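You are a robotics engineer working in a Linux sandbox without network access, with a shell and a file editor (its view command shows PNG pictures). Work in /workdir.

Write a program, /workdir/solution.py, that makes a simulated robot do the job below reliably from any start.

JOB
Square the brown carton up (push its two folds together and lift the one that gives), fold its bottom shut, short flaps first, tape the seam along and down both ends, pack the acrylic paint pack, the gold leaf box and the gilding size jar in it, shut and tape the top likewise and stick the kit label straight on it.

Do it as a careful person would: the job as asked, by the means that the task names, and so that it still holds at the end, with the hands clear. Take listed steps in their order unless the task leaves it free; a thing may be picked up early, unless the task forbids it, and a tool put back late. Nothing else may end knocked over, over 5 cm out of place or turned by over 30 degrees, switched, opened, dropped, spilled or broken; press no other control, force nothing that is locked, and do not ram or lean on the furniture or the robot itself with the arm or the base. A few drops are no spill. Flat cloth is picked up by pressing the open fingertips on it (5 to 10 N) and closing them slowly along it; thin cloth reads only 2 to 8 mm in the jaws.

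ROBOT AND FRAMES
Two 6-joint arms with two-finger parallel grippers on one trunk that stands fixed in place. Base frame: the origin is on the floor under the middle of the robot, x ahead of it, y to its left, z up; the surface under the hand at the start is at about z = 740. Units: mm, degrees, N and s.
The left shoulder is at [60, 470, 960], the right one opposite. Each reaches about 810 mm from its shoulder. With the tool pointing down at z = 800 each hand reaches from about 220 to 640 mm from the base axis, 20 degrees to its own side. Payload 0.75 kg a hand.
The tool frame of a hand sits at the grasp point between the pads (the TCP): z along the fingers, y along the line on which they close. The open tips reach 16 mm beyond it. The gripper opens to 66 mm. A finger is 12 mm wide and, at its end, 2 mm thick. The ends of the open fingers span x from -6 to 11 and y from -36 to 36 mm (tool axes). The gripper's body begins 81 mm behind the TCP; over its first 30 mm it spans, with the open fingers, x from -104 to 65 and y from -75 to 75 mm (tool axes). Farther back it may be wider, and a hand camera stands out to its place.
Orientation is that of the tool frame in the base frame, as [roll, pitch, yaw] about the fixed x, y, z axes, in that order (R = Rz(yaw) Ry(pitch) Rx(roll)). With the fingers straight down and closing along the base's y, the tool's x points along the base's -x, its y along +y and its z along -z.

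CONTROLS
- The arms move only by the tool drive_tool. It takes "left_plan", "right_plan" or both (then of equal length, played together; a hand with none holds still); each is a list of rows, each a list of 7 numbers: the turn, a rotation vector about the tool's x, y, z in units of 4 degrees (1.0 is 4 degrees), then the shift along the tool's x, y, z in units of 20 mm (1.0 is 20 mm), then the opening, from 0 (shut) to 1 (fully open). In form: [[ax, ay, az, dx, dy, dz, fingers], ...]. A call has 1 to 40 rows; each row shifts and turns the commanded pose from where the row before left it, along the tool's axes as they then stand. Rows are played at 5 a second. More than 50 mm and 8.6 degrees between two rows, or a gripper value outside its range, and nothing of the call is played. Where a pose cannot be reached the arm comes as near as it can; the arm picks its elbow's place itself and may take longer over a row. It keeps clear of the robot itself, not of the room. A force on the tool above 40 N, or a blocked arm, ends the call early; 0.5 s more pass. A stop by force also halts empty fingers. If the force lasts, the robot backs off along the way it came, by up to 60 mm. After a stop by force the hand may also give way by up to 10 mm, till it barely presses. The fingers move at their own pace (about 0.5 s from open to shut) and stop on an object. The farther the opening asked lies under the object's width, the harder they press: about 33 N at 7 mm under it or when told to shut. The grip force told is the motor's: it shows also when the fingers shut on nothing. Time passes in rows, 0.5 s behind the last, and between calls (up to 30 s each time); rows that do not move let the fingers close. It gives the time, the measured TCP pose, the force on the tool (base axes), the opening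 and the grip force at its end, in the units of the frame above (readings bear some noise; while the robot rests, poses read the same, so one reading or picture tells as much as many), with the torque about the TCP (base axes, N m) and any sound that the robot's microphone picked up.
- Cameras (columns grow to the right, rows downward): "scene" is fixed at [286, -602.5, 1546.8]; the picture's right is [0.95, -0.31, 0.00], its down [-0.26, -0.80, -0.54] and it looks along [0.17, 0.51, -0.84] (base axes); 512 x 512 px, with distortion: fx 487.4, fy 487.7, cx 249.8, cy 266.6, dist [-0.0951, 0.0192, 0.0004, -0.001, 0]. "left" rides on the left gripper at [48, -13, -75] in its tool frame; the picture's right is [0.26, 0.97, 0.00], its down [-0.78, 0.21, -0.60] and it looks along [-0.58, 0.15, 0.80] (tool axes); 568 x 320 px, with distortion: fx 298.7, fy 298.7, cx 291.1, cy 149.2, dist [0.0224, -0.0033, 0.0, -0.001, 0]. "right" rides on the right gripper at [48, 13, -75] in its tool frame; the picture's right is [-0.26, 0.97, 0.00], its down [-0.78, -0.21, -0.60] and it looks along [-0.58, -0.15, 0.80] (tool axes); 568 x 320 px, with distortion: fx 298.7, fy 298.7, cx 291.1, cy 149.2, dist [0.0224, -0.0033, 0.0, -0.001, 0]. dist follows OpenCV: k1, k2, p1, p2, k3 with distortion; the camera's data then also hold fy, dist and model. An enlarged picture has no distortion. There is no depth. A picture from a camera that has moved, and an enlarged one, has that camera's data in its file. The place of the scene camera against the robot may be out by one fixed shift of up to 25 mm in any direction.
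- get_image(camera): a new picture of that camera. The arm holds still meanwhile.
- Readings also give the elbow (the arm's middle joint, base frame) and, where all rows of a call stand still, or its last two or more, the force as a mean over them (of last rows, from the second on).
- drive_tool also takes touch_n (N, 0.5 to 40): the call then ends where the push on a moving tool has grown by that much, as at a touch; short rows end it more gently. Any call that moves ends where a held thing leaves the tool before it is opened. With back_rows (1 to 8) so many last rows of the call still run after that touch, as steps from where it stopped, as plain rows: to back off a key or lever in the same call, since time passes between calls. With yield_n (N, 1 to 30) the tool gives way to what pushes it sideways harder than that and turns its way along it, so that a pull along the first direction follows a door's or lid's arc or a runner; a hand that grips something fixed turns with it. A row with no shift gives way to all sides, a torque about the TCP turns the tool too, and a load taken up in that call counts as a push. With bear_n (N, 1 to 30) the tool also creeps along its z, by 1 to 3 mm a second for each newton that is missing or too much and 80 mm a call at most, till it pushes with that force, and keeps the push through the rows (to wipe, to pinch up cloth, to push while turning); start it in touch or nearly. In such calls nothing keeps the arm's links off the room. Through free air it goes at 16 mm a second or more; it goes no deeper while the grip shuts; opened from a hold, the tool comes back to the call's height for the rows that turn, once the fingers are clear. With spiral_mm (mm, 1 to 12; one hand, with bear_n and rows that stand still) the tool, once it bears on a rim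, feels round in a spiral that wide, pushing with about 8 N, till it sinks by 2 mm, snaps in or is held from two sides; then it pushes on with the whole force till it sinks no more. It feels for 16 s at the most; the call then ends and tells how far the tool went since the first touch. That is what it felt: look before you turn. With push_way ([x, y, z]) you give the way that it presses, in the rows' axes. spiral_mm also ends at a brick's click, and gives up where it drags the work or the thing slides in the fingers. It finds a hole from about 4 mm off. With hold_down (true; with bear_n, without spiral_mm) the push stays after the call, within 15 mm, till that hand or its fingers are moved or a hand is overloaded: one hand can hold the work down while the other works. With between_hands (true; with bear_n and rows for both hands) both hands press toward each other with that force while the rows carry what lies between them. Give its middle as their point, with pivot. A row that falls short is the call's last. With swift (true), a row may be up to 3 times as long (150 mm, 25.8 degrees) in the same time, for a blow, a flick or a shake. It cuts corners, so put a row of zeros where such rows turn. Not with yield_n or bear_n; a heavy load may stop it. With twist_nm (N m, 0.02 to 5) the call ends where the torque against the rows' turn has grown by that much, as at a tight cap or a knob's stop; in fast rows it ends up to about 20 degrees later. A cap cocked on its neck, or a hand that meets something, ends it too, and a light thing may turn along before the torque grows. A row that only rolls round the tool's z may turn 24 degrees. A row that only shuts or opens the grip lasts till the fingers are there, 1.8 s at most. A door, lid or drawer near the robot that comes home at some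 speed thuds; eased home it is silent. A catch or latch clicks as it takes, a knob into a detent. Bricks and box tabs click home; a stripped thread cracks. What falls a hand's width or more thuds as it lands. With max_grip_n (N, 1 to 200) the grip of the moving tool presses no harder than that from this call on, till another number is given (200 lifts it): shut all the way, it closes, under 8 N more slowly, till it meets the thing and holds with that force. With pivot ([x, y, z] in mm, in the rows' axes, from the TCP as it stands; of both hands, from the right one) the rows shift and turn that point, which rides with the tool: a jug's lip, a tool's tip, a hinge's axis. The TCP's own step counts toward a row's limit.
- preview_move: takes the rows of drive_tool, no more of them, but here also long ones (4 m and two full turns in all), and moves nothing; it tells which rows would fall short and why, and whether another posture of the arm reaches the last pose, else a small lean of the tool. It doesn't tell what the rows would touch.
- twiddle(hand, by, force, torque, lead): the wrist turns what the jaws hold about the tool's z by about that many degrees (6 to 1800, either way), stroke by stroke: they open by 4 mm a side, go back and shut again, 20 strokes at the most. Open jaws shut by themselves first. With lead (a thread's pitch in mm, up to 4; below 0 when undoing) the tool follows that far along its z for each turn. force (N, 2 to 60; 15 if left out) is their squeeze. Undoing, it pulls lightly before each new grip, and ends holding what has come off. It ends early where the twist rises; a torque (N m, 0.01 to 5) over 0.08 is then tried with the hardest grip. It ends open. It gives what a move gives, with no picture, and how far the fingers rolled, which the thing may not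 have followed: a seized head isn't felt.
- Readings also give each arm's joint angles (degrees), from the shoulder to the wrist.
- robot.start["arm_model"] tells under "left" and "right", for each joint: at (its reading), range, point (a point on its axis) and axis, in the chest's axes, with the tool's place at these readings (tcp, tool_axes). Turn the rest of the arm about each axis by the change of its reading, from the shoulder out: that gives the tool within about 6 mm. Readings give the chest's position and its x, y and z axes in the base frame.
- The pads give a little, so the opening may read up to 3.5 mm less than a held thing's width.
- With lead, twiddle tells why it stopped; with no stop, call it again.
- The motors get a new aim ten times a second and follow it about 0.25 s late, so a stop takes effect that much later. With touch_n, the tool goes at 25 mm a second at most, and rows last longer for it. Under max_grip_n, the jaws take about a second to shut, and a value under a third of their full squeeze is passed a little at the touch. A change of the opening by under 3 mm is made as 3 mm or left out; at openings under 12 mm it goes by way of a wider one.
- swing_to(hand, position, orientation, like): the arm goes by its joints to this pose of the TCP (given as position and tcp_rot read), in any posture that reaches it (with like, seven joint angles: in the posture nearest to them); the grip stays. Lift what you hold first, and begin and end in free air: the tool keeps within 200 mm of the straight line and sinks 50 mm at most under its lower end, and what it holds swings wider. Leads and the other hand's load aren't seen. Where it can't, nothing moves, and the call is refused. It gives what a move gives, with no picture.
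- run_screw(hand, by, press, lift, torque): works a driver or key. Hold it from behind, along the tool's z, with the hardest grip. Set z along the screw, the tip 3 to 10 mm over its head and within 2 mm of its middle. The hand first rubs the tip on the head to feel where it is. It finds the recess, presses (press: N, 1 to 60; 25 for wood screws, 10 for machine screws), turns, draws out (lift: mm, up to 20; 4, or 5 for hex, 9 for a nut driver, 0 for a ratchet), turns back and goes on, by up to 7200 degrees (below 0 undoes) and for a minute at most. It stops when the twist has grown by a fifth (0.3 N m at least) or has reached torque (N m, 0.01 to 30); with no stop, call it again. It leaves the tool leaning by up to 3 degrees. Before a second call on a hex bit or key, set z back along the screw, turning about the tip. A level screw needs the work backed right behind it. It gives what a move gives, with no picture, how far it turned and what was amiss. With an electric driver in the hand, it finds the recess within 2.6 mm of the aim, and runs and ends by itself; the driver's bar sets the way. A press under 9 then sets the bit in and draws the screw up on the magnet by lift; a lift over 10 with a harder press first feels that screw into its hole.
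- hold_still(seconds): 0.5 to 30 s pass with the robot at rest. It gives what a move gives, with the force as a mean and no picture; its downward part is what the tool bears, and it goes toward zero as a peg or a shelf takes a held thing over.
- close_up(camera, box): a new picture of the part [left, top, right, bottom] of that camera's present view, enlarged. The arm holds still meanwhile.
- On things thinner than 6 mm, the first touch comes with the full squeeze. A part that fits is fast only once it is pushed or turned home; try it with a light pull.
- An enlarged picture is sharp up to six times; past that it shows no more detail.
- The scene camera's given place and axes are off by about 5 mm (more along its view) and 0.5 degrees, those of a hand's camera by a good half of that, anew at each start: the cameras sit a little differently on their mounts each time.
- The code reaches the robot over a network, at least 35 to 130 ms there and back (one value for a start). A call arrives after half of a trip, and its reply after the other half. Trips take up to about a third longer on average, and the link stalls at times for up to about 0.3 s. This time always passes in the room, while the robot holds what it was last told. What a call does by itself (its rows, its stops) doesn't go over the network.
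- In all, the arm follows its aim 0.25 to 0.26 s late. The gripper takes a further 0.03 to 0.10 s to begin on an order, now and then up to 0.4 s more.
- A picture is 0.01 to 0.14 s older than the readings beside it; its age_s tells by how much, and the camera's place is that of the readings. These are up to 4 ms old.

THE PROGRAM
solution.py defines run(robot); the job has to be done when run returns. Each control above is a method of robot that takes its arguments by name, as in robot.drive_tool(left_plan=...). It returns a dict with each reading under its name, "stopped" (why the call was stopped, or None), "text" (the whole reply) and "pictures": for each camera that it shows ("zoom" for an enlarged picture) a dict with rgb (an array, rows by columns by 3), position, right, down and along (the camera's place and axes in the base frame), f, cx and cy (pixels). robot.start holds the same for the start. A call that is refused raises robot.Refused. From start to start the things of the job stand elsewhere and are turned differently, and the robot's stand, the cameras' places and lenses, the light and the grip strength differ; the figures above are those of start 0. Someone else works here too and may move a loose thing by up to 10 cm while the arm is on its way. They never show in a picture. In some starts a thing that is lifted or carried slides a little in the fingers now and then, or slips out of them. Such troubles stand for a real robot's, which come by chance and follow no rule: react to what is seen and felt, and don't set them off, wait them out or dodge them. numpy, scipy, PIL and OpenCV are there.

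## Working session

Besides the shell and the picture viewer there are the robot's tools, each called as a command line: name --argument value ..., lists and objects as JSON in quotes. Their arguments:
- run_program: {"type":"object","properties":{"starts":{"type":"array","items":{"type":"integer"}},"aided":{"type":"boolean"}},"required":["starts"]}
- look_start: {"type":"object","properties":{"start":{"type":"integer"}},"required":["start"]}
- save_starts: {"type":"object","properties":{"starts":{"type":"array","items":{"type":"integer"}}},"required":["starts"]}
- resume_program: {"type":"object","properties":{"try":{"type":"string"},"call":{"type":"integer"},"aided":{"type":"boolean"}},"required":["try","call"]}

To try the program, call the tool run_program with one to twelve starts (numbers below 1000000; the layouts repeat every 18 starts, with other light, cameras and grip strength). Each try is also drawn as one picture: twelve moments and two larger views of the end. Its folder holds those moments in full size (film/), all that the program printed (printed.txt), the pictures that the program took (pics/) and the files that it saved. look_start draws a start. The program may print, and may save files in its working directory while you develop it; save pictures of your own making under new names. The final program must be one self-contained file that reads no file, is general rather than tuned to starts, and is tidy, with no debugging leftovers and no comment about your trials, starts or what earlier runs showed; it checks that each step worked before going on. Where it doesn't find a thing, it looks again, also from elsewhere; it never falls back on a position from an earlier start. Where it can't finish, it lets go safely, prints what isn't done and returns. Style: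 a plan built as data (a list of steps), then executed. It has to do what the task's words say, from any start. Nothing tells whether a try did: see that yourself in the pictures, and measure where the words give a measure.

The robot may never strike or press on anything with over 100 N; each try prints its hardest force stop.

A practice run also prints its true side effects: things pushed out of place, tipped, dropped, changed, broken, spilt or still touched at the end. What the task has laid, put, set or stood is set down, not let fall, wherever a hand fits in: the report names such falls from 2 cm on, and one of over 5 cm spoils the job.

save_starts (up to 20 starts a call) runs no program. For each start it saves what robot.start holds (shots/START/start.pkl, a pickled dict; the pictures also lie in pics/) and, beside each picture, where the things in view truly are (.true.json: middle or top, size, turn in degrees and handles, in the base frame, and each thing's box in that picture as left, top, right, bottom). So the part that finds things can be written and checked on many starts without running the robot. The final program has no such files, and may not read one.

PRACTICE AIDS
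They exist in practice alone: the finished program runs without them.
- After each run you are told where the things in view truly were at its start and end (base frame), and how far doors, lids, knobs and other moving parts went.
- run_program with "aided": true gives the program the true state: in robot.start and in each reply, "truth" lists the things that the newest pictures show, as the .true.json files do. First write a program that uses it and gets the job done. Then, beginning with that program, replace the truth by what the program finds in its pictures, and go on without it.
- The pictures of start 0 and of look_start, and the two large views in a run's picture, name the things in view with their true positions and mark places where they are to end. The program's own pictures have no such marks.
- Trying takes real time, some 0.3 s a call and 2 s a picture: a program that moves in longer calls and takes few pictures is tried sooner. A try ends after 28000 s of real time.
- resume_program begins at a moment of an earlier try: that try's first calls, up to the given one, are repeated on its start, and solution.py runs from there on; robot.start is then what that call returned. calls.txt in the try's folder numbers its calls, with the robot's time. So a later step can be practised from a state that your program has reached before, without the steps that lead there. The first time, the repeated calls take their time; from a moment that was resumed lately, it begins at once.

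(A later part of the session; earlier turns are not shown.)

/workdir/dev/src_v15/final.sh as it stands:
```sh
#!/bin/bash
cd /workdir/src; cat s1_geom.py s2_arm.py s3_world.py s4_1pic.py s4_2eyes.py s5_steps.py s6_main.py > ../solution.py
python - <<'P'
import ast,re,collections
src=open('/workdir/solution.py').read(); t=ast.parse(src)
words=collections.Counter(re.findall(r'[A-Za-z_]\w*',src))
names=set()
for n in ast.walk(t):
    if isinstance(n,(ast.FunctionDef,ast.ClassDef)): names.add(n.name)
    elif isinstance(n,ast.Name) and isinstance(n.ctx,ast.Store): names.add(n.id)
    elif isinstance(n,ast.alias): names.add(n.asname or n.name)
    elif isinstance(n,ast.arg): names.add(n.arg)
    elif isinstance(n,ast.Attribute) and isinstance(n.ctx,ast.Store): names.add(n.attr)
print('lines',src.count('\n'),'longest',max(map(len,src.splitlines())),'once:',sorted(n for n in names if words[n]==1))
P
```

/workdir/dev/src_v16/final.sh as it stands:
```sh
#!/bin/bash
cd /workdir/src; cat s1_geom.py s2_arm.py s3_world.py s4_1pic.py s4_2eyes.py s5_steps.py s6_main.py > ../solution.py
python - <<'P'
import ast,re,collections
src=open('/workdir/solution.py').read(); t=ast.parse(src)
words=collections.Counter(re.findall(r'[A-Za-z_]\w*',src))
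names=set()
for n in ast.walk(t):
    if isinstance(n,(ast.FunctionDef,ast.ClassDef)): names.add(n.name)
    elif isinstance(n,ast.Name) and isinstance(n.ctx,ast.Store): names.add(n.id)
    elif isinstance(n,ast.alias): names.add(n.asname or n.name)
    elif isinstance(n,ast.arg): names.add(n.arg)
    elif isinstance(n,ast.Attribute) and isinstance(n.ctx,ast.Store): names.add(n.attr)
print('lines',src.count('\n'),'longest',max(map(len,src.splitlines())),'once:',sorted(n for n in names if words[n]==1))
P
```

```bash
cd /workdir; grep -n "trials\|variants" src/s[1-6]*.py; sed -i 's/\btrials\b/variants/g' src/s4_1pic.py; src/final.sh; grep -n "variants" solution.py; cp src/s[1-6]*.py dev/src_v18/; cp solution.py dev/final_v6.py
```

```text
src/s4_1pic.py:240:        trials = []
src/s4_1pic.py:242:            trials.append((sketch(values + change), [invert(picture.pose) for picture in pictures]))
src/s4_1pic.py:243:        boxes = trials[-1][0]
src/s4_1pic.py:249:                points = np.array([place(views[i], own.on(varied)) for varied, views in trials])
src/s5_steps.py:181:def best_track(arm, variants, room, **how):
src/s5_steps.py:182:    return best_of(Track(arm, legs, room, **how) for legs in variants)
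src/s5_steps.py:264:    for arm, variants in ((job.left, left_ways), (job.right, right_ways)):
src/s5_steps.py:265:        if variants and move.spare > 0:
src/s5_steps.py:266:            move = move._replace(tracks=move.tracks + (best_track(arm, variants, room),))
lines 3100 longest 118 once: ['__getitem__']
1265:        variants = []
1267:            variants.append((sketch(values + change), [invert(picture.pose) for picture in pictures]))
1268:        boxes = variants[-1][0]
1274:                points = np.array([place(views[i], own.on(varied)) for varied, views in variants])
1851:def best_track(arm, variants, room, **how):
1852:    return best_of(Track(arm, legs, room, **how) for legs in variants)
1934:    for arm, variants in ((job.left, left_ways), (job.right, right_ways)):
1935:        if variants and move.spare > 0:
1936:            move = move._replace(tracks=move.tracks + (best_track(arm, variants, room),))
```

run_program --starts '[4062,4063,4064,4065,4066,4067,4068,4069,4070,4071,4072,4073]' --aided false

```text
start 4062: the program ran to its end; ended at 1770 s after 900 calls; force stops 0; side effects: none; picture: runs/135_start4062/film.png
truly, at the start (base frame, mm): brown carton middle [460.0, -175.0, 742.0], turned -90.0 degrees; acrylic paint pack middle [579.0, 152.0, 754.0], turned -165.0 degrees; brown carton inside top [415.0, -175.0, 818.0], turned -90.0 degrees; gold leaf box middle [447.0, 45.0, 756.0], turned -19.0 degrees; gilding size jar middle [299.0, 116.0, 760.0], turned -87.0 degrees; kit label middle [555.0, 40.0, 815.0], turned -90.0 degrees; brown carton left bottom flap middle [375.0, -145.0, 748.0], turned to 0.0 degrees (shut 90.0, open 0.0); brown carton front bottom flap middle [371.0, -175.0, 742.0], turned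 to 0.0 degrees (shut 90.0, open 0.0); brown carton left wall middle [460.0, -145.0, 748.0], turned to 2.0 degrees (shut 90.0, open 0.0); brown carton back bottom flap middle [371.0, -325.0, 751.0], turned to 0.0 degrees (shut 90.0, open 0.0); brown carton back wall middle [460.0, -325.0, 751.0], turned to 178.0 degrees (shut 90.0, open 0.0); brown carton right bottom flap middle [375.0, -355.0, 744.0], turned to -0.0 degrees (shut 90.0, open 0.0); brown carton right wall middle [460.0, -355.0, 744.0], turned to 2.0 degrees (shut 90.0, open 0.0); brown carton left top flap middle [545.0, -145.0, 748.0], turned to 0.0 degrees (shut 90.0, open 0.0); brown carton front top flap middle [549.0, -175.0, 742.0], turned to 0.0 degrees (shut 90.0, open 0.0); brown carton back top flap middle [549.0, -325.0, 751.0], turned to 0.0 degrees (shut 90.0, open 0.0)
truly, at the end (base frame, mm): brown carton middle [430.0, -119.0, 792.0], turned -57.0 degrees; kit label middle [340.0, -180.0, 845.0], turned -147.0 degrees; brown carton right top flap middle [403.0, -222.0, 839.0], turned to 89.9 degrees (shut 90.0, open 0.0); brown carton back top flap middle [336.0, -187.0, 843.0], turned to 90.2 degrees (shut 90.0, open 0.0); brown carton right wall middle [425.0, -253.0, 792.0], turned to 87.5 degrees (shut 90.0, open 0.0); brown carton front top flap middle [398.0, -140.0, 843.0], turned to 90.2 degrees (shut 90.0, open 0.0); red tape gun middle [485.0, -567.0, 769.0], turned 8.0 degrees; brown carton back wall middle [304.0, -207.0, 792.0], turned to 92.5 degrees (shut 90.0, open 0.0); brown carton left top flap middle [331.0, -104.0, 839.0], turned to 89.9 degrees (shut 90.0, open 0.0)
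truly, parts that move: brown carton left bottom flap turns from 90 (shut) to 0 (open) degrees: 0 at the start, 0 to 119.3 on the way, 89.7 at the end; brown carton front bottom flap turns from 90 (shut) to 0 (open) degrees: 0 at the start, -0.7 to 90.3 on the way, 90 at the end; brown carton left wall turns from 90 (shut) to 0 (open) degrees: 2 at the start, 2 to 132.2 on the way, 87.5 at the end; brown carton back bottom flap turns from 90 (shut) to 0 (open) degrees: 0 at the start, 0 to 90.3 on the way, 90 at the end; brown carton back wall turns from 90 (shut) to 0 (open) degrees: 178 at the start, 47.8 to 178 on the way, 92.5 at the end; brown carton right bottom flap turns from 90 (shut) to 0 (open) degrees: -0 at the start, -0 to 126.6 on the way, 89.7 at the end; brown carton right wall turns from 90 (shut) to 0 (open) degrees: 2 at the start, 2 to 132.2 on the way, 87.5 at the end; brown carton left top flap turns from 90 (shut) to 0 (open) degrees: 0 at the start, -61.7 to 120 on the way, 89.9 at the end

start 4063: the program ran to its end; ended at 1545 s after 783 calls; force stops 0; side effects: none; picture: runs/135_start4063/film.png
truly, at the start (base frame, mm): brown carton middle [410.0, -125.0, 742.0], turned -90.0 degrees; acrylic paint pack middle [320.0, 199.0, 754.0], turned 149.0 degrees; brown carton inside top [365.0, -125.0, 818.0], turned -90.0 degrees; gold leaf box middle [301.0, 39.0, 756.0], turned 50.0 degrees; gilding size jar middle [423.0, 211.0, 760.0], turned 166.0 degrees; kit label middle [505.0, 90.0, 815.0], turned -90.0 degrees; brown carton left bottom flap middle [325.0, -95.0, 748.0], turned to 0.0 degrees (shut 90.0, open 0.0); brown carton front bottom flap middle [321.0, -125.0, 742.0], turned to 0.0 degrees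 (shut 90.0, open 0.0); brown carton left wall middle [410.0, -95.0, 748.0], turned to 2.0 degrees (shut 90.0, open 0.0); brown carton back bottom flap middle [321.0, -275.0, 751.0], turned to 0.0 degrees (shut 90.0, open 0.0); brown carton left top flap middle [495.0, -95.0, 748.0], turned to 0.0 degrees (shut 90.0, open 0.0); brown carton back wall middle [410.0, -275.0, 751.0], turned to 178.0 degrees (shut 90.0, open 0.0); brown carton front top flap middle [499.0, -125.0, 742.0], turned to 0.0 degrees (shut 90.0, open 0.0); label feeder middle [531.0, 90.0, 777.0], turned -90.0 degrees; brown carton right bottom flap middle [325.0, -305.0, 744.0], turned to -0.0 degrees (shut 90.0, open 0.0); brown carton right wall middle [410.0, -305.0, 744.0], turned to 2.0 degrees (shut 90.0, open 0.0)
truly, at the end (base frame, mm): brown carton middle [437.0, -127.0, 792.0], turned -57.0 degrees; kit label middle [351.0, -188.0, 845.0], turned -146.0 degrees; brown carton right top flap middle [410.0, -230.0, 839.0], turned to 89.9 degrees (shut 90.0, open 0.0); brown carton back top flap middle [343.0, -195.0, 843.0], turned to 90.2 degrees (shut 90.0, open 0.0); brown carton right wall middle [432.0, -261.0, 792.0], turned to 87.5 degrees (shut 90.0, open 0.0); red tape gun middle [434.0, -517.0, 769.0], turned 8.0 degrees; brown carton front top flap middle [405.0, -148.0, 843.0], turned to 90.2 degrees (shut 90.0, open 0.0); brown carton back wall middle [311.0, -216.0, 792.0], turned to 92.5 degrees (shut 90.0, open 0.0); brown carton left top flap middle [338.0, -113.0, 839.0], turned to 89.9 degrees (shut 90.0, open 0.0)
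truly, parts that move: brown carton left bottom flap turns from 90 (shut) to 0 (open) degrees: 0 at the start, 0 to 119.6 on the way, 89.7 at the end; brown carton front bottom flap turns from 90 (shut) to 0 (open) degrees: 0 at the start, 0 to 90.3 on the way, 90 at the end; brown carton left wall turns from 90 (shut) to 0 (open) degrees: 2 at the start, 2 to 132.9 on the way, 87.5 at the end; brown carton back bottom flap turns from 90 (shut) to 0 (open) degrees: 0 at the start, 0 to 90.3 on the way, 90 at the end; brown carton left top flap turns from 90 (shut) to 0 (open) degrees: 0 at the start, -59.6 to 118.4 on the way, 89.9 at the end; brown carton back wall turns from 90 (shut) to 0 (open) degrees: 178 at the start, 47.1 to 178 on the way, 92.5 at the end; brown carton front top flap turns from 90 (shut) to 0 (open) degrees: 0 at the start, -59.4 to 90.3 on the way, 90.2 at the end; brown carton right bottom flap turns from 90 (shut) to 0 (open) degrees: -0 at the start, -0 to 124.7 on the way, 89.7 at the end

start 4064: the program ran to its end; ended at 1670 s after 799 calls; force stops 0; side effects: none; picture: runs/135_start4064/film.png
truly, at the start (base frame, mm): brown carton middle [390.0, -251.0, 742.0], turned -95.0 degrees; acrylic paint pack middle [460.0, -21.0, 754.0], turned 67.0 degrees; brown carton inside top [345.0, -247.0, 818.0], turned -95.0 degrees; gold leaf box middle [324.0, 27.0, 756.0], turned 105.0 degrees; gilding size jar middle [377.0, 176.0, 760.0], turned -17.0 degrees; kit label middle [579.0, -43.0, 815.0], turned -94.0 degrees; brown carton back wall middle [378.0, -400.0, 751.0], turned to 178.0 degrees (shut 90.0, open 0.0); brown carton right wall middle [376.0, -430.0, 744.0], turned to 2.0 degrees (shut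 90.0, open 0.0); brown carton back top flap middle [467.0, -407.0, 751.0], turned to 0.0 degrees (shut 90.0, open 0.0); brown carton back bottom flap middle [289.0, -393.0, 751.0], turned to 0.0 degrees (shut 90.0, open 0.0); brown carton front top flap middle [478.0, -258.0, 742.0], turned to 0.0 degrees (shut 90.0, open 0.0); brown carton left wall middle [392.0, -221.0, 748.0], turned to 2.0 degrees (shut 90.0, open 0.0); brown carton front bottom flap middle [301.0, -244.0, 742.0], turned to 0.0 degrees (shut 90.0, open 0.0); brown carton left top flap middle [477.0, -227.0, 748.0], turned to 0.0 degrees (shut 90.0, open 0.0); brown carton left bottom flap middle [308.0, -214.0, 748.0], turned to 0.0 degrees (shut 90.0, open 0.0); red tape gun middle [523.0, -616.0, 769.0], turned -1.0 degrees
truly, at the end (base frame, mm): brown carton middle [431.0, -113.0, 792.0], turned -58.0 degrees; kit label middle [342.0, -168.0, 845.0], turned -148.0 degrees
truly, parts that move: brown carton back wall turns from 90 (shut) to 0 (open) degrees: 178 at the start, 47.3 to 178 on the way, 92.5 at the end; brown carton right wall turns from 90 (shut) to 0 (open) degrees: 2 at the start, 2 to 132.7 on the way, 87.5 at the end; brown carton back top flap turns from 90 (shut) to 0 (open) degrees: 0 at the start, -61.2 to 90.3 on the way, 90.2 at the end; brown carton back bottom flap turns from 90 (shut) to 0 (open) degrees: 0 at the start, 0 to 90.3 on the way, 90 at the end; brown carton front top flap turns from 90 (shut) to 0 (open) degrees: 0 at the start, -60 to 90.3 on the way, 90.3 at the end; brown carton left wall turns from 90 (shut) to 0 (open) degrees: 2 at the start, 2 to 132.7 on the way, 87.5 at the end; brown carton front bottom flap turns from 90 (shut) to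 0 (open) degrees: 0 at the start, -0.8 to 90.3 on the way, 90 at the end; brown carton left top flap turns from 90 (shut) to 0 (open) degrees: 0 at the start, -61.9 to 117.3 on the way, 90 at the end

start 4065: the program ran to its end; ended at 1676 s after 875 calls; force stops 0; side effects: none; picture: runs/135_start4065/film.png
truly, at the start (base frame, mm): brown carton middle [460.0, -175.0, 742.0], turned -90.0 degrees; acrylic paint pack middle [411.0, 192.0, 754.0], turned -115.0 degrees; brown carton inside top [415.0, -175.0, 818.0], turned -90.0 degrees; gold leaf box middle [341.0, 61.0, 756.0], turned 150.0 degrees; gilding size jar middle [450.0, 48.0, 760.0], turned -143.0 degrees; kit label middle [555.0, 40.0, 815.0], turned -90.0 degrees; brown carton left bottom flap middle [375.0, -145.0, 748.0], turned to 0.0 degrees (shut 90.0, open 0.0); brown carton front bottom flap middle [371.0, -175.0, 742.0], turned to 0.0 degrees (shut 90.0, open 0.0); brown carton left wall middle [460.0, -145.0, 748.0], turned to 2.0 degrees (shut 90.0, open 0.0); brown carton back bottom flap middle [371.0, -325.0, 751.0], turned to 0.0 degrees (shut 90.0, open 0.0); brown carton back wall middle [460.0, -325.0, 751.0], turned to 178.0 degrees (shut 90.0, open 0.0); brown carton right bottom flap middle [375.0, -355.0, 744.0], turned to -0.0 degrees (shut 90.0, open 0.0); brown carton left top flap middle [545.0, -145.0, 748.0], turned to 0.0 degrees (shut 90.0, open 0.0); label feeder middle [581.0, 40.0, 777.0], turned -90.0 degrees; brown carton front top flap middle [549.0, -175.0, 742.0], turned to 0.0 degrees (shut 90.0, open 0.0); brown carton right wall middle [460.0, -355.0, 744.0], turned to 2.0 degrees (shut 90.0, open 0.0)
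truly, at the end (base frame, mm): brown carton middle [430.0, -114.0, 792.0], turned -57.0 degrees; kit label middle [339.0, -173.0, 845.0], turned -148.0 degrees
truly, parts that move: brown carton left bottom flap turns from 90 (shut) to 0 (open) degrees: 0 at the start, 0 to 121.5 on the way, 89.7 at the end; brown carton front bottom flap turns from 90 (shut) to 0 (open) degrees: 0 at the start, 0 to 90.3 on the way, 90 at the end; brown carton left wall turns from 90 (shut) to 0 (open) degrees: 2 at the start, 2 to 132.6 on the way, 87.6 at the end; brown carton back bottom flap turns from 90 (shut) to 0 (open) degrees: 0 at the start, 0 to 90.3 on the way, 90 at the end; brown carton back wall turns from 90 (shut) to 0 (open) degrees: 178 at the start, 47.4 to 178 on the way, 92.4 at the end; brown carton right bottom flap turns from 90 (shut) to 0 (open) degrees: -0 at the start, -0 to 126.8 on the way, 89.7 at the end; brown carton left top flap turns from 90 (shut) to 0 (open) degrees: 0 at the start, -59.3 to 124.4 on the way, 89.9 at the end; brown carton front top flap turns from 90 (shut) to 0 (open) degrees: 0 at the start, -61.1 to 90.3 on the way, 90.2 at the end
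Setback at 'push its folds together and lift the one that gives': the fold does not give

start 4066: the program ran to its end; ended at 1533 s after 741 calls; force stops 0; side effects: none; picture: runs/135_start4066/film.png
truly, at the start (base frame, mm): brown carton middle [423.0, -57.0, 742.0], turned -72.0 degrees; acrylic paint pack middle [334.0, 288.0, 754.0], turned -101.0 degrees; brown carton inside top [381.0, -70.0, 818.0], turned -72.0 degrees; gold leaf box middle [499.0, 299.0, 756.0], turned 47.0 degrees; gilding size jar middle [429.0, 180.0, 760.0], turned 35.0 degrees; kit label middle [573.0, 135.0, 815.0], turned -72.0 degrees; brown carton left bottom flap middle [333.0, -54.0, 748.0], turned to 0.0 degrees (shut 90.0, open 0.0); label feeder middle [598.0, 143.0, 777.0], turned -72.0 degrees; brown carton front bottom flap middle [339.0, -84.0, 742.0], turned to 0.0 degrees (shut 90.0, open 0.0); brown carton left wall middle [414.0, -28.0, 748.0], turned to 2.0 degrees (shut 90.0, open 0.0); brown carton back bottom flap middle [385.0, -227.0, 751.0], turned to 0.0 degrees (shut 90.0, open 0.0); brown carton back wall middle [469.0, -199.0, 751.0], turned to 178.0 degrees (shut 90.0, open 0.0); brown carton left top flap middle [495.0, -2.0, 748.0], turned to 0.0 degrees (shut 90.0, open 0.0); brown carton front top flap middle [508.0, -29.0, 742.0], turned to 0.0 degrees (shut 90.0, open 0.0); brown carton back top flap middle [554.0, -172.0, 751.0], turned to 0.0 degrees (shut 90.0, open 0.0)
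truly, at the end (base frame, mm): brown carton middle [436.0, -116.0, 792.0], turned -56.0 degrees; kit label middle [347.0, -175.0, 845.0], turned -146.0 degrees; brown carton right top flap middle [411.0, -219.0, 839.0], turned to 90.0 degrees (shut 90.0, open 0.0); brown carton back top flap middle [343.0, -184.0, 843.0], turned to 90.2 degrees (shut 90.0, open 0.0); brown carton right wall middle [433.0, -250.0, 792.0], turned to 88.3 degrees (shut 90.0, open 0.0); red tape gun middle [480.0, -467.0, 769.0], turned 13.0 degrees; brown carton front top flap middle [404.0, -138.0, 843.0], turned to 90.3 degrees (shut 90.0, open 0.0); brown carton back wall middle [311.0, -206.0, 792.0], turned to 91.7 degrees (shut 90.0, open 0.0); brown carton left top flap middle [336.0, -104.0, 839.0], turned to 90.0 degrees (shut 90.0, open 0.0)
truly, parts that move: brown carton left bottom flap turns from 90 (shut) to 0 (open) degrees: 0 at the start, 0 to 118.6 on the way, 89.7 at the end; brown carton front bottom flap turns from 90 (shut) to 0 (open) degrees: 0 at the start, -0.3 to 90.3 on the way, 90 at the end; brown carton left wall turns from 90 (shut) to 0 (open) degrees: 2 at the start, 2 to 134.1 on the way, 88.3 at the end; brown carton back bottom flap turns from 90 (shut) to 0 (open) degrees: 0 at the start, -0.6 to 90.3 on the way, 90 at the end; brown carton back wall turns from 90 (shut) to 0 (open) degrees: 178 at the start, 45.9 to 178 on the way, 91.7 at the end; brown carton left top flap turns from 90 (shut) to 0 (open) degrees: 0 at the start, -60.5 to 120.3 on the way, 90 at the end; brown carton front top flap turns from 90 (shut) to 0 (open) degrees: 0 at the start, -61.7 to 90.3 on the way, 90.3 at the end; brown carton back top flap turns from 90 (shut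) to 0 (open) degrees: 0 at the start, -60.9 to 90.3 on the way, 90.2 at the end

start 4067: the program ran to its end; ended at 1645 s after 797 calls; force stops 0; side effects: none; picture: runs/135_start4067/film.png
truly, at the start (base frame, mm): acrylic paint pack middle [490.0, 272.0, 754.0], turned -168.0 degrees; brown carton inside top [302.0, -123.0, 818.0], turned -66.0 degrees; gold leaf box middle [292.0, 84.0, 756.0], turned -106.0 degrees; gilding size jar middle [425.0, 126.0, 760.0], turned -41.0 degrees; kit label middle [535.0, 144.0, 815.0], turned -100.0 degrees; brown carton back wall middle [405.0, -241.0, 751.0], turned to 178.0 degrees (shut 90.0, open 0.0); brown carton left wall middle [331.0, -77.0, 748.0], turned to 2.0 degrees (shut 90.0, open 0.0); brown carton back top flap middle [486.0, -204.0, 751.0], turned to 0.0 degrees (shut 90.0, open 0.0); brown carton front top flap middle [424.0, -68.0, 742.0], turned to 0.0 degrees (shut 90.0, open 0.0); brown carton left top flap middle [408.0, -42.0, 748.0], turned to 0.0 degrees (shut 90.0, open 0.0); brown carton back bottom flap middle [324.0, -278.0, 751.0], turned to 0.0 degrees (shut 90.0, open 0.0); brown carton front bottom flap middle [262.0, -141.0, 742.0], turned to 0.0 degrees (shut 90.0, open 0.0); brown carton left bottom flap middle [253.0, -112.0, 748.0], turned to 0.0 degrees (shut 90.0, open 0.0); brown carton right bottom flap middle [340.0, -304.0, 744.0], turned to -0.0 degrees (shut 90.0, open 0.0); label feeder middle [560.0, 140.0, 777.0], turned -100.0 degrees; red tape gun middle [458.0, -493.0, 769.0], turned -5.0 degrees
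truly, at the end (base frame, mm): brown carton middle [431.0, -112.0, 792.0], turned -57.0 degrees; kit label middle [346.0, -174.0, 845.0], turned -148.0 degrees; red tape gun middle [468.0, -487.0, 769.0], turned 12.0 degrees; brown carton right top flap middle [404.0, -215.0, 839.0], turned to 89.9 degrees (shut 90.0, open 0.0); brown carton right wall middle [425.0, -246.0, 792.0], turned to 87.5 degrees (shut 90.0, open 0.0); brown carton back top flap middle [337.0, -180.0, 843.0], turned to 90.2 degrees (shut 90.0, open 0.0); brown carton back wall middle [305.0, -200.0, 792.0], turned to 92.5 degrees (shut 90.0, open 0.0)
truly, parts that move: brown carton back wall turns from 90 (shut) to 0 (open) degrees: 178 at the start, 46.3 to 178 on the way, 92.5 at the end; brown carton left wall turns from 90 (shut) to 0 (open) degrees: 2 at the start, 2 to 133.7 on the way, 87.5 at the end; brown carton back top flap turns from 90 (shut) to 0 (open) degrees: 0 at the start, -63.6 to 90.3 on the way, 90.2 at the end; brown carton front top flap turns from 90 (shut) to 0 (open) degrees: 0 at the start, -62.2 to 90.3 on the way, 90.2 at the end; brown carton left top flap turns from 90 (shut) to 0 (open) degrees: 0 at the start, -59.8 to 117.3 on the way, 89.9 at the end; brown carton back bottom flap turns from 90 (shut) to 0 (open) degrees: 0 at the start, -1.3 to 90.3 on the way, 90 at the end; brown carton front bottom flap turns from 90 (shut) to 0 (open) degrees: 0 at the start, -1 to 90.3 on the way, 90 at the end; brown carton left bottom flap turns from 90 (shut) to 0 (open) degrees: 0 at the start, 0 to 120.9 on the way, 89.7 at the end

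start 4068: the program ran to its end; ended at 1693 s after 846 calls; force stops 0; side effects: none; picture: runs/135_start4068/film.png
truly, at the start (base frame, mm): brown carton middle [408.0, -153.0, 742.0], turned -72.0 degrees; acrylic paint pack middle [326.0, 235.0, 754.0], turned -7.0 degrees; brown carton inside top [366.0, -167.0, 818.0], turned -72.0 degrees; gold leaf box middle [314.0, 109.0, 756.0], turned 82.0 degrees; gilding size jar middle [406.0, 82.0, 760.0], turned -163.0 degrees; kit label middle [539.0, 113.0, 815.0], turned -102.0 degrees; brown carton left wall middle [399.0, -125.0, 748.0], turned to 2.0 degrees (shut 90.0, open 0.0); brown carton left bottom flap middle [318.0, -151.0, 748.0], turned to 0.0 degrees (shut 90.0, open 0.0); brown carton front bottom flap middle [324.0, -181.0, 742.0], turned to 0.0 degrees (shut 90.0, open 0.0); brown carton left top flap middle [480.0, -98.0, 748.0], turned to 0.0 degrees (shut 90.0, open 0.0); brown carton back wall middle [455.0, -296.0, 751.0], turned to 178.0 degrees (shut 90.0, open 0.0); brown carton front top flap middle [493.0, -126.0, 742.0], turned to 0.0 degrees (shut 90.0, open 0.0); brown carton back bottom flap middle [370.0, -323.0, 751.0], turned to 0.0 degrees (shut 90.0, open 0.0); brown carton back top flap middle [539.0, -268.0, 751.0], turned to 0.0 degrees (shut 90.0, open 0.0); label feeder middle [564.0, 108.0, 777.0], turned -102.0 degrees; red tape gun middle [460.0, -555.0, 769.0], turned 35.0 degrees
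truly, at the end (base frame, mm): brown carton middle [431.0, -118.0, 792.0], turned -56.0 degrees; kit label middle [348.0, -184.0, 845.0], turned -145.0 degrees; brown carton right top flap middle [406.0, -221.0, 839.0], turned to 89.9 degrees (shut 90.0, open 0.0); brown carton back top flap middle [338.0, -187.0, 843.0], turned to 90.2 degrees (shut 90.0, open 0.0); brown carton right wall middle [428.0, -252.0, 792.0], turned to 87.5 degrees (shut 90.0, open 0.0); brown carton front top flap middle [399.0, -139.0, 843.0], turned to 90.2 degrees (shut 90.0, open 0.0); red tape gun middle [466.0, -552.0, 769.0], turned 34.0 degrees; brown carton back wall middle [307.0, -208.0, 792.0], turned to 92.5 degrees (shut 90.0, open 0.0); brown carton left top flap middle [332.0, -105.0, 839.0], turned to 89.9 degrees (shut 90.0, open 0.0)
truly, parts that move: brown carton left wall turns from 90 (shut) to 0 (open) degrees: 2 at the start, 2 to 133.8 on the way, 87.5 at the end; brown carton left bottom flap turns from 90 (shut) to 0 (open) degrees: 0 at the start, 0 to 118.7 on the way, 89.7 at the end; brown carton front bottom flap turns from 90 (shut) to 0 (open) degrees: 0 at the start, 0 to 90.3 on the way, 90 at the end; brown carton left top flap turns from 90 (shut) to 0 (open) degrees: 0 at the start, -59.2 to 121.7 on the way, 89.9 at the end; brown carton back wall turns from 90 (shut) to 0 (open) degrees: 178 at the start, 46.2 to 178 on the way, 92.5 at the end; brown carton front top flap turns from 90 (shut) to 0 (open) degrees: 0 at the start, -63 to 90.3 on the way, 90.2 at the end; brown carton back bottom flap turns from 90 (shut) to 0 (open) degrees: 0 at the start, -0.5 to 90.3 on the way, 90 at the end; brown carton back top flap turns from 90 (shut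) to 0 (open) degrees: 0 at the start, -64.2 to 90.3 on the way, 90.2 at the end

start 4069: the program ran to its end; ended at 1629 s after 881 calls; force stops 0; side effects: none; picture: runs/135_start4069/film.png
truly, at the start (base frame, mm): acrylic paint pack middle [425.0, 234.0, 754.0], turned 60.0 degrees; brown carton inside top [492.0, -138.0, 818.0], turned -95.0 degrees; gold leaf box middle [480.0, 83.0, 756.0], turned 150.0 degrees; gilding size jar middle [600.0, 207.0, 760.0], turned 169.0 degrees; kit label middle [646.0, 70.0, 815.0], turned -104.0 degrees; brown carton front bottom flap middle [448.0, -134.0, 742.0], turned to 0.0 degrees (shut 90.0, open 0.0); brown carton left bottom flap middle [455.0, -104.0, 748.0], turned to 0.0 degrees (shut 90.0, open 0.0); brown carton back bottom flap middle [434.0, -283.0, 751.0], turned to 0.0 degrees (shut 90.0, open 0.0); brown carton right bottom flap middle [435.0, -314.0, 744.0], turned to -0.0 degrees (shut 90.0, open 0.0); brown carton left wall middle [540.0, -112.0, 748.0], turned to 2.0 degrees (shut 90.0, open 0.0); brown carton back wall middle [522.0, -292.0, 751.0], turned to 178.0 degrees (shut 90.0, open 0.0); brown carton right wall middle [520.0, -322.0, 744.0], turned to 2.0 degrees (shut 90.0, open 0.0); brown carton left top flap middle [624.0, -120.0, 748.0], turned to 0.0 degrees (shut 90.0, open 0.0); brown carton front top flap middle [625.0, -151.0, 742.0], turned to 0.0 degrees (shut 90.0, open 0.0); brown carton back top flap middle [611.0, -300.0, 751.0], turned to 0.0 degrees (shut 90.0, open 0.0); brown carton right top flap middle [604.0, -330.0, 744.0], turned to -0.0 degrees (shut 90.0, open 0.0)
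truly, at the end (base frame, mm): brown carton middle [453.0, -125.0, 792.0], turned -59.0 degrees; kit label middle [358.0, -182.0, 845.0], turned -150.0 degrees; red tape gun middle [552.0, -504.0, 769.0], turned 36.0 degrees
truly, parts that move: brown carton front bottom flap turns from 90 (shut) to 0 (open) degrees: 0 at the start, -0.2 to 90.3 on the way, 90 at the end; brown carton left bottom flap turns from 90 (shut) to 0 (open) degrees: 0 at the start, 0 to 117.8 on the way, 89.7 at the end; brown carton back bottom flap turns from 90 (shut) to 0 (open) degrees: 0 at the start, -1.6 to 90.3 on the way, 90 at the end; brown carton right bottom flap turns from 90 (shut) to 0 (open) degrees: -0 at the start, -0.1 to 127.7 on the way, 89.7 at the end; brown carton left wall turns from 90 (shut) to 0 (open) degrees: 2 at the start, 2 to 131.9 on the way, 87.9 at the end; brown carton back wall turns from 90 (shut) to 0 (open) degrees: 178 at the start, 48.1 to 178 on the way, 92.1 at the end; brown carton right wall turns from 90 (shut) to 0 (open) degrees: 2 at the start, 2 to 131.9 on the way, 87.9 at the end; brown carton left top flap turns from 90 (shut) to 0 (open) degrees: 0 at the start, -60.6 to 115.6 on the way, 89.9 at the end
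Setback at 'push its folds together and lift the one that gives': a move was stopped: stopped in row 6 (left hand): the held thing left the tool; the commanded pose is now the measured one
Setback at 'push its folds together and lift the one that gives': a move was stopped: stopped in row 1 (left hand): the arm was blocked; the commanded pose is now the measured one
Setback at 'push its folds together and lift the one that gives': a move was stopped: stopped in row 9 (left hand): the arm was blocked; the commanded pose is now the measured one

start 4070: the program ran to its end; ended at 1605 s after 807 calls; force stops 0; side effects: none; picture: runs/135_start4070/film.png
truly, at the start (base frame, mm): brown carton middle [363.0, -90.0, 742.0], turned -73.0 degrees; acrylic paint pack middle [340.0, 203.0, 754.0], turned -18.0 degrees; brown carton inside top [320.0, -102.0, 818.0], turned -73.0 degrees; gold leaf box middle [315.0, 95.0, 756.0], turned 180.0 degrees; gilding size jar middle [337.0, 315.0, 760.0], turned -67.0 degrees; kit label middle [470.0, 132.0, 815.0], turned -104.0 degrees; label feeder middle [495.0, 126.0, 777.0], turned -104.0 degrees; brown carton left bottom flap middle [273.0, -85.0, 748.0], turned to 0.0 degrees (shut 90.0, open 0.0); brown carton front bottom flap middle [278.0, -115.0, 742.0], turned to 0.0 degrees (shut 90.0, open 0.0); brown carton left wall middle [355.0, -61.0, 748.0], turned to 2.0 degrees (shut 90.0, open 0.0); brown carton back bottom flap middle [321.0, -259.0, 751.0], turned to 0.0 degrees (shut 90.0, open 0.0); brown carton back wall middle [406.0, -233.0, 751.0], turned to 178.0 degrees (shut 90.0, open 0.0); brown carton left top flap middle [436.0, -37.0, 748.0], turned to 0.0 degrees (shut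 90.0, open 0.0); brown carton front top flap middle [448.0, -64.0, 742.0], turned to 0.0 degrees (shut 90.0, open 0.0); brown carton back top flap middle [491.0, -208.0, 751.0], turned to 0.0 degrees (shut 90.0, open 0.0)
truly, at the end (base frame, mm): brown carton middle [427.0, -116.0, 792.0], turned -57.0 degrees; kit label middle [341.0, -184.0, 845.0], turned -147.0 degrees; brown carton right top flap middle [401.0, -219.0, 839.0], turned to 89.9 degrees (shut 90.0, open 0.0); brown carton back top flap middle [334.0, -185.0, 843.0], turned to 90.2 degrees (shut 90.0, open 0.0); brown carton right wall middle [424.0, -250.0, 792.0], turned to 87.5 degrees (shut 90.0, open 0.0); red tape gun middle [471.0, -437.0, 769.0], turned 25.0 degrees; brown carton front top flap middle [395.0, -137.0, 843.0], turned to 90.2 degrees (shut 90.0, open 0.0); brown carton back wall middle [303.0, -206.0, 792.0], turned to 92.5 degrees (shut 90.0, open 0.0); brown carton left top flap middle [328.0, -103.0, 839.0], turned to 89.9 degrees (shut 90.0, open 0.0)
truly, parts that move: brown carton left bottom flap turns from 90 (shut) to 0 (open) degrees: 0 at the start, 0 to 118.5 on the way, 89.7 at the end; brown carton front bottom flap turns from 90 (shut) to 0 (open) degrees: 0 at the start, 0 to 90.3 on the way, 90 at the end; brown carton left wall turns from 90 (shut) to 0 (open) degrees: 2 at the start, 2 to 132.1 on the way, 87.5 at the end; brown carton back bottom flap turns from 90 (shut) to 0 (open) degrees: 0 at the start, -1.3 to 90.3 on the way, 90 at the end; brown carton back wall turns from 90 (shut) to 0 (open) degrees: 178 at the start, 47.9 to 178 on the way, 92.5 at the end; brown carton left top flap turns from 90 (shut) to 0 (open) degrees: 0 at the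 start, -61.2 to 120.6 on the way, 89.9 at the end; brown carton front top flap turns from 90 (shut) to 0 (open) degrees: 0 at the start, -59 to 90.3 on the way, 90.2 at the end; brown carton back top flap turns from 90 (shut) to 0 (open) degrees: 0 at the start, -64.6 to 90.3 on the way, 90.2 at the end

start 4071: the program ran to its end; ended at 1730 s after 845 calls; force stops 0; side effects: none; picture: runs/135_start4071/film.png
truly, at the start (base frame, mm): brown carton middle [368.0, -118.0, 742.0], turned -62.0 degrees; acrylic paint pack middle [390.0, 236.0, 754.0], turned -79.0 degrees; brown carton inside top [329.0, -139.0, 818.0], turned -62.0 degrees; gold leaf box middle [362.0, 87.0, 756.0], turned -61.0 degrees; gilding size jar middle [454.0, 45.0, 760.0], turned 97.0 degrees; kit label middle [533.0, 109.0, 815.0], turned -88.0 degrees; brown carton back wall middle [439.0, -250.0, 751.0], turned to 178.0 degrees (shut 90.0, open 0.0); brown carton left wall middle [354.0, -92.0, 748.0], turned to 2.0 degrees (shut 90.0, open 0.0); brown carton back bottom flap middle [361.0, -292.0, 751.0], turned to 0.0 degrees (shut 90.0, open 0.0); brown carton front bottom flap middle [290.0, -160.0, 742.0], turned to 0.0 degrees (shut 90.0, open 0.0); brown carton left bottom flap middle [279.0, -132.0, 748.0], turned to 0.0 degrees (shut 90.0, open 0.0); brown carton right wall middle [454.0, -277.0, 744.0], turned to 2.0 degrees (shut 90.0, open 0.0); brown carton right bottom flap middle [379.0, -317.0, 744.0], turned to -0.0 degrees (shut 90.0, open 0.0); brown carton back top flap middle [517.0, -208.0, 751.0], turned to 0.0 degrees (shut 90.0, open 0.0); brown carton front top flap middle [446.0, -76.0, 742.0], turned to 0.0 degrees (shut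 90.0, open 0.0); brown carton left top flap middle [428.0, -51.0, 748.0], turned to 0.0 degrees (shut 90.0, open 0.0)
truly, at the end (base frame, mm): brown carton middle [428.0, -122.0, 792.0], turned -57.0 degrees; kit label middle [338.0, -182.0, 845.0], turned -147.0 degrees; brown carton right top flap middle [401.0, -224.0, 839.0], turned to 89.9 degrees (shut 90.0, open 0.0); brown carton back top flap middle [333.0, -188.0, 843.0], turned to 90.2 degrees (shut 90.0, open 0.0); brown carton right wall middle [423.0, -255.0, 792.0], turned to 88.6 degrees (shut 90.0, open 0.0); red tape gun middle [443.0, -481.0, 769.0], turned -17.0 degrees; brown carton front top flap middle [396.0, -143.0, 843.0], turned to 90.2 degrees (shut 90.0, open 0.0); brown carton back wall middle [301.0, -209.0, 792.0], turned to 91.4 degrees (shut 90.0, open 0.0); brown carton left top flap middle [328.0, -108.0, 839.0], turned to 89.9 degrees (shut 90.0, open 0.0)
truly, parts that move: brown carton back wall turns from 90 (shut) to 0 (open) degrees: 178 at the start, 46.5 to 178 on the way, 91.4 at the end; brown carton left wall turns from 90 (shut) to 0 (open) degrees: 2 at the start, 2 to 133.5 on the way, 88.6 at the end; brown carton back bottom flap turns from 90 (shut) to 0 (open) degrees: 0 at the start, 0 to 90.3 on the way, 90 at the end; brown carton front bottom flap turns from 90 (shut) to 0 (open) degrees: 0 at the start, -1.9 to 90.3 on the way, 90 at the end; brown carton left bottom flap turns from 90 (shut) to 0 (open) degrees: 0 at the start, 0 to 121.6 on the way, 89.7 at the end; brown carton right wall turns from 90 (shut) to 0 (open) degrees: 2 at the start, 2 to 133.5 on the way, 88.6 at the end; brown carton right bottom flap turns from 90 (shut) to 0 (open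) degrees: -0 at the start, -0 to 128.4 on the way, 89.7 at the end; brown carton back top flap turns from 90 (shut) to 0 (open) degrees: 0 at the start, -65.9 to 90.3 on the way, 90.2 at the end

start 4072: the program ran to its end; ended at 1635 s after 815 calls; force stops 0; side effects: none; picture: runs/135_start4072/film.png
truly, at the start (base frame, mm): brown carton middle [474.0, -163.0, 742.0], turned -94.0 degrees; acrylic paint pack middle [449.0, 241.0, 754.0], turned -100.0 degrees; brown carton inside top [430.0, -160.0, 818.0], turned -94.0 degrees; gold leaf box middle [330.0, 33.0, 756.0], turned 97.0 degrees; gilding size jar middle [418.0, 95.0, 760.0], turned 103.0 degrees; kit label middle [555.0, 90.0, 815.0], turned -90.0 degrees; brown carton left bottom flap middle [391.0, -127.0, 748.0], turned to 0.0 degrees (shut 90.0, open 0.0); brown carton front bottom flap middle [385.0, -157.0, 742.0], turned to 0.0 degrees (shut 90.0, open 0.0); brown carton back bottom flap middle [375.0, -306.0, 751.0], turned to 0.0 degrees (shut 90.0, open 0.0); brown carton left wall middle [476.0, -133.0, 748.0], turned to 2.0 degrees (shut 90.0, open 0.0); brown carton back wall middle [464.0, -312.0, 751.0], turned to 178.0 degrees (shut 90.0, open 0.0); brown carton right bottom flap middle [377.0, -337.0, 744.0], turned to -0.0 degrees (shut 90.0, open 0.0); brown carton right wall middle [462.0, -342.0, 744.0], turned to 2.0 degrees (shut 90.0, open 0.0); brown carton left top flap middle [561.0, -138.0, 748.0], turned to 0.0 degrees (shut 90.0, open 0.0); brown carton front top flap middle [563.0, -168.0, 742.0], turned to 0.0 degrees (shut 90.0, open 0.0); brown carton back top flap middle [553.0, -318.0, 751.0], turned to 0.0 degrees (shut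 90.0, open 0.0)
truly, at the end (base frame, mm): brown carton middle [422.0, -121.0, 792.0], turned -58.0 degrees; kit label middle [334.0, -178.0, 845.0], turned -148.0 degrees; brown carton right top flap middle [393.0, -223.0, 839.0], turned to 89.9 degrees (shut 90.0, open 0.0); brown carton back top flap middle [327.0, -187.0, 843.0], turned to 90.2 degrees (shut 90.0, open 0.0); brown carton right wall middle [415.0, -255.0, 792.0], turned to 87.5 degrees (shut 90.0, open 0.0); red tape gun middle [485.0, -512.0, 769.0], turned 8.0 degrees; brown carton front top flap middle [390.0, -141.0, 843.0], turned to 90.2 degrees (shut 90.0, open 0.0); brown carton back wall middle [295.0, -207.0, 792.0], turned to 92.5 degrees (shut 90.0, open 0.0); brown carton left top flap middle [324.0, -104.0, 839.0], turned to 89.9 degrees (shut 90.0, open 0.0)
truly, parts that move: brown carton left bottom flap turns from 90 (shut) to 0 (open) degrees: 0 at the start, 0 to 120.6 on the way, 89.7 at the end; brown carton front bottom flap turns from 90 (shut) to 0 (open) degrees: 0 at the start, -1.9 to 90.3 on the way, 90 at the end; brown carton back bottom flap turns from 90 (shut) to 0 (open) degrees: 0 at the start, 0 to 90.3 on the way, 90 at the end; brown carton left wall turns from 90 (shut) to 0 (open) degrees: 2 at the start, 2 to 132.8 on the way, 87.5 at the end; brown carton back wall turns from 90 (shut) to 0 (open) degrees: 178 at the start, 47.2 to 178 on the way, 92.5 at the end; brown carton right bottom flap turns from 90 (shut) to 0 (open) degrees: -0 at the start, -0 to 125.6 on the way, 89.7 at the end; brown carton right wall turns from 90 (shut) to 0 (open) degrees: 2 at the start, 2 to 132.8 on the way, 87.5 at the end; brown carton left top flap turns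 from 90 (shut) to 0 (open) degrees: 0 at the start, -61.5 to 121.2 on the way, 89.9 at the end

start 4073: the program ran to its end; ended at 1564 s after 742 calls; force stops 0; side effects: none; picture: runs/135_start4073/film.png
truly, at the start (base frame, mm): brown carton middle [427.0, -45.0, 742.0], turned -103.0 degrees; acrylic paint pack middle [480.0, 208.0, 754.0], turned 167.0 degrees; brown carton inside top [384.0, -35.0, 818.0], turned -103.0 degrees; gold leaf box middle [347.0, 184.0, 756.0], turned 24.0 degrees; gilding size jar middle [326.0, 301.0, 760.0], turned 150.0 degrees; kit label middle [601.0, 156.0, 815.0], turned -96.0 degrees; brown carton front bottom flap middle [341.0, -25.0, 742.0], turned to 0.0 degrees (shut 90.0, open 0.0); brown carton left bottom flap middle [352.0, 4.0, 748.0], turned to 0.0 degrees (shut 90.0, open 0.0); brown carton back bottom flap middle [306.0, -171.0, 751.0], turned to 0.0 degrees (shut 90.0, open 0.0); brown carton left wall middle [434.0, -16.0, 748.0], turned to 2.0 degrees (shut 90.0, open 0.0); brown carton back wall middle [393.0, -191.0, 751.0], turned to 178.0 degrees (shut 90.0, open 0.0); brown carton right bottom flap middle [303.0, -201.0, 744.0], turned to -0.0 degrees (shut 90.0, open 0.0); brown carton right wall middle [386.0, -220.0, 744.0], turned to 2.0 degrees (shut 90.0, open 0.0); brown carton left top flap middle [517.0, -35.0, 748.0], turned to 0.0 degrees (shut 90.0, open 0.0); brown carton front top flap middle [514.0, -65.0, 742.0], turned to 0.0 degrees (shut 90.0, open 0.0); brown carton back top flap middle [479.0, -211.0, 751.0], turned to 0.0 degrees (shut 90.0, open 0.0)
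truly, at the end (base frame, mm): brown carton middle [434.0, -118.0, 792.0], turned -58.0 degrees; kit label middle [344.0, -178.0, 845.0], turned -148.0 degrees
truly, parts that move: brown carton front bottom flap turns from 90 (shut) to 0 (open) degrees: 0 at the start, 0 to 90.3 on the way, 90 at the end; brown carton left bottom flap turns from 90 (shut) to 0 (open) degrees: 0 at the start, 0 to 120.1 on the way, 89.7 at the end; brown carton back bottom flap turns from 90 (shut) to 0 (open) degrees: 0 at the start, 0 to 90.3 on the way, 90 at the end; brown carton left wall turns from 90 (shut) to 0 (open) degrees: 2 at the start, 2 to 133 on the way, 88.3 at the end; brown carton back wall turns from 90 (shut) to 0 (open) degrees: 178 at the start, 47 to 178 on the way, 91.7 at the end; brown carton right bottom flap turns from 90 (shut) to 0 (open) degrees: -0 at the start, -0 to 125.3 on the way, 89.7 at the end; brown carton right wall turns from 90 (shut) to 0 (open) degrees: 2 at the start, 2 to 133 on the way, 88.3 at the end; brown carton left top flap turns from 90 (shut) to 0 (open) degrees: 0 at the start, -62.4 to 119.8 on the way, 89.9 at the end
```

```bash
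cd /workdir; cat dev/sheet.py; cat /tmp/endpics.py; for s in 4062 4069; do ls runs/135_start$s | head; ls runs/135_start$s/film; ls runs/135_start$s/pics | wc -l; ls runs/135_start$s/pics | tail -24 | tr '\n' ' '; done
```

```text
#!/usr/bin/env python3
"""sheet.py out cols cellw files... : contact sheet"""
import sys,cv2,numpy as np,os
out,cols,w=sys.argv[1],int(sys.argv[2]),int(sys.argv[3]); fs=sys.argv[4:]
ims=[]
for f in fs:
    im=cv2.imread(f); s=w/im.shape[1]; im=cv2.resize(im,None,fx=s,fy=s,interpolation=cv2.INTER_AREA if s<1 else cv2.INTER_CUBIC)
    cv2.putText(im,os.path.basename(f)[:-4],(4,14),0,0.5,(0,255,255),1); ims.append(im)
rows=[]
for i in range(0,len(ims),cols):
    r=ims[i:i+cols]; h=max(x.shape[0] for x in r); c=np.zeros((h,w*cols,3),np.uint8)
    for j,x in enumerate(r): c[:x.shape[0],j*w:j*w+min(w,x.shape[1])]=x[:,:w]
    rows.append(c)
cv2.imwrite('/workdir/v/'+out+'.jpg',np.vstack(rows),[1,90])
import sys,glob,re,pickle,cv2,numpy as np
rows=[]
for run in sys.argv[1:]:
    log=open(f'/workdir/runs/{run}/log.txt').read()
    ev=[(int(a),int(n)) for a,k,n in re.findall(r'(\d+) (tape_shows|label_skew) \S+ \((\d+) calls\)',log)]
    row=[]
    for a,n in [e for e in ev if e[1]>0][-5:]:
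        f=[f for f in sorted(glob.glob(f'/workdir/runs/{run}/p0*.pkl')) if int(f[-8:-4])<=a+n][-1]
        im=pickle.load(open(f,'rb'))['shot']['rgb'][...,::-1]; im=cv2.resize(im[:260,70:500],(380,230),interpolation=cv2.INTER_AREA)
        cv2.putText(im,f'{run[9:]} {a}',(4,16),0,.55,(0,255,255),1); row.append(im)
    rows.append(np.hstack(row+[np.zeros_like(row[0])]*(5-len(row))))
cv2.imwrite('/workdir/v/a.jpg',np.vstack(rows),[1,88])
calls.txt
film
film.png
pics
printed.txt
solution.py
00_0s.png
01_53s.png
02_101s.png
03_184s.png
04_302s.png
05_420s.png
06_597s.png
07_827s.png
08_1084s.png
09_1339s.png
10_1567s.png
11_1770s.png
706
907_left.json 907_left.png 911_left.json 911_left.png 913_right.json 913_right.png 914_zoom.json 914_zoom.png 919_zoom.json 919_zoom.png 920_left.json 920_left.png 926_zoom.json 926_zoom.png 927_left.json 927_left.png 949_zoom.json 949_zoom.png 950_left.json 950_left.png 951_right.json 951_right.png 955_left.json 955_left.png calls.txt
film
film.png
pics
printed.txt
solution.py
00_0s.png
01_54s.png
02_104s.png
03_177s.png
04_268s.png
05_377s.png
06_523s.png
07_724s.png
08_976s.png
09_1217s.png
10_1425s.png
11_1629s.png
690
897_left.json 897_left.png 898_right.json 898_right.png 902_zoom.json 902_zoom.png 903_left.json 903_left.png 904_right.json 904_right.png 909_zoom.json 909_zoom.png 910_left.json 910_left.png 911_right.json 911_right.png 930_zoom.json 930_zoom.png 931_left.json 931_left.png 932_right.json 932_right.png 936_left.json 936_left.png 
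```

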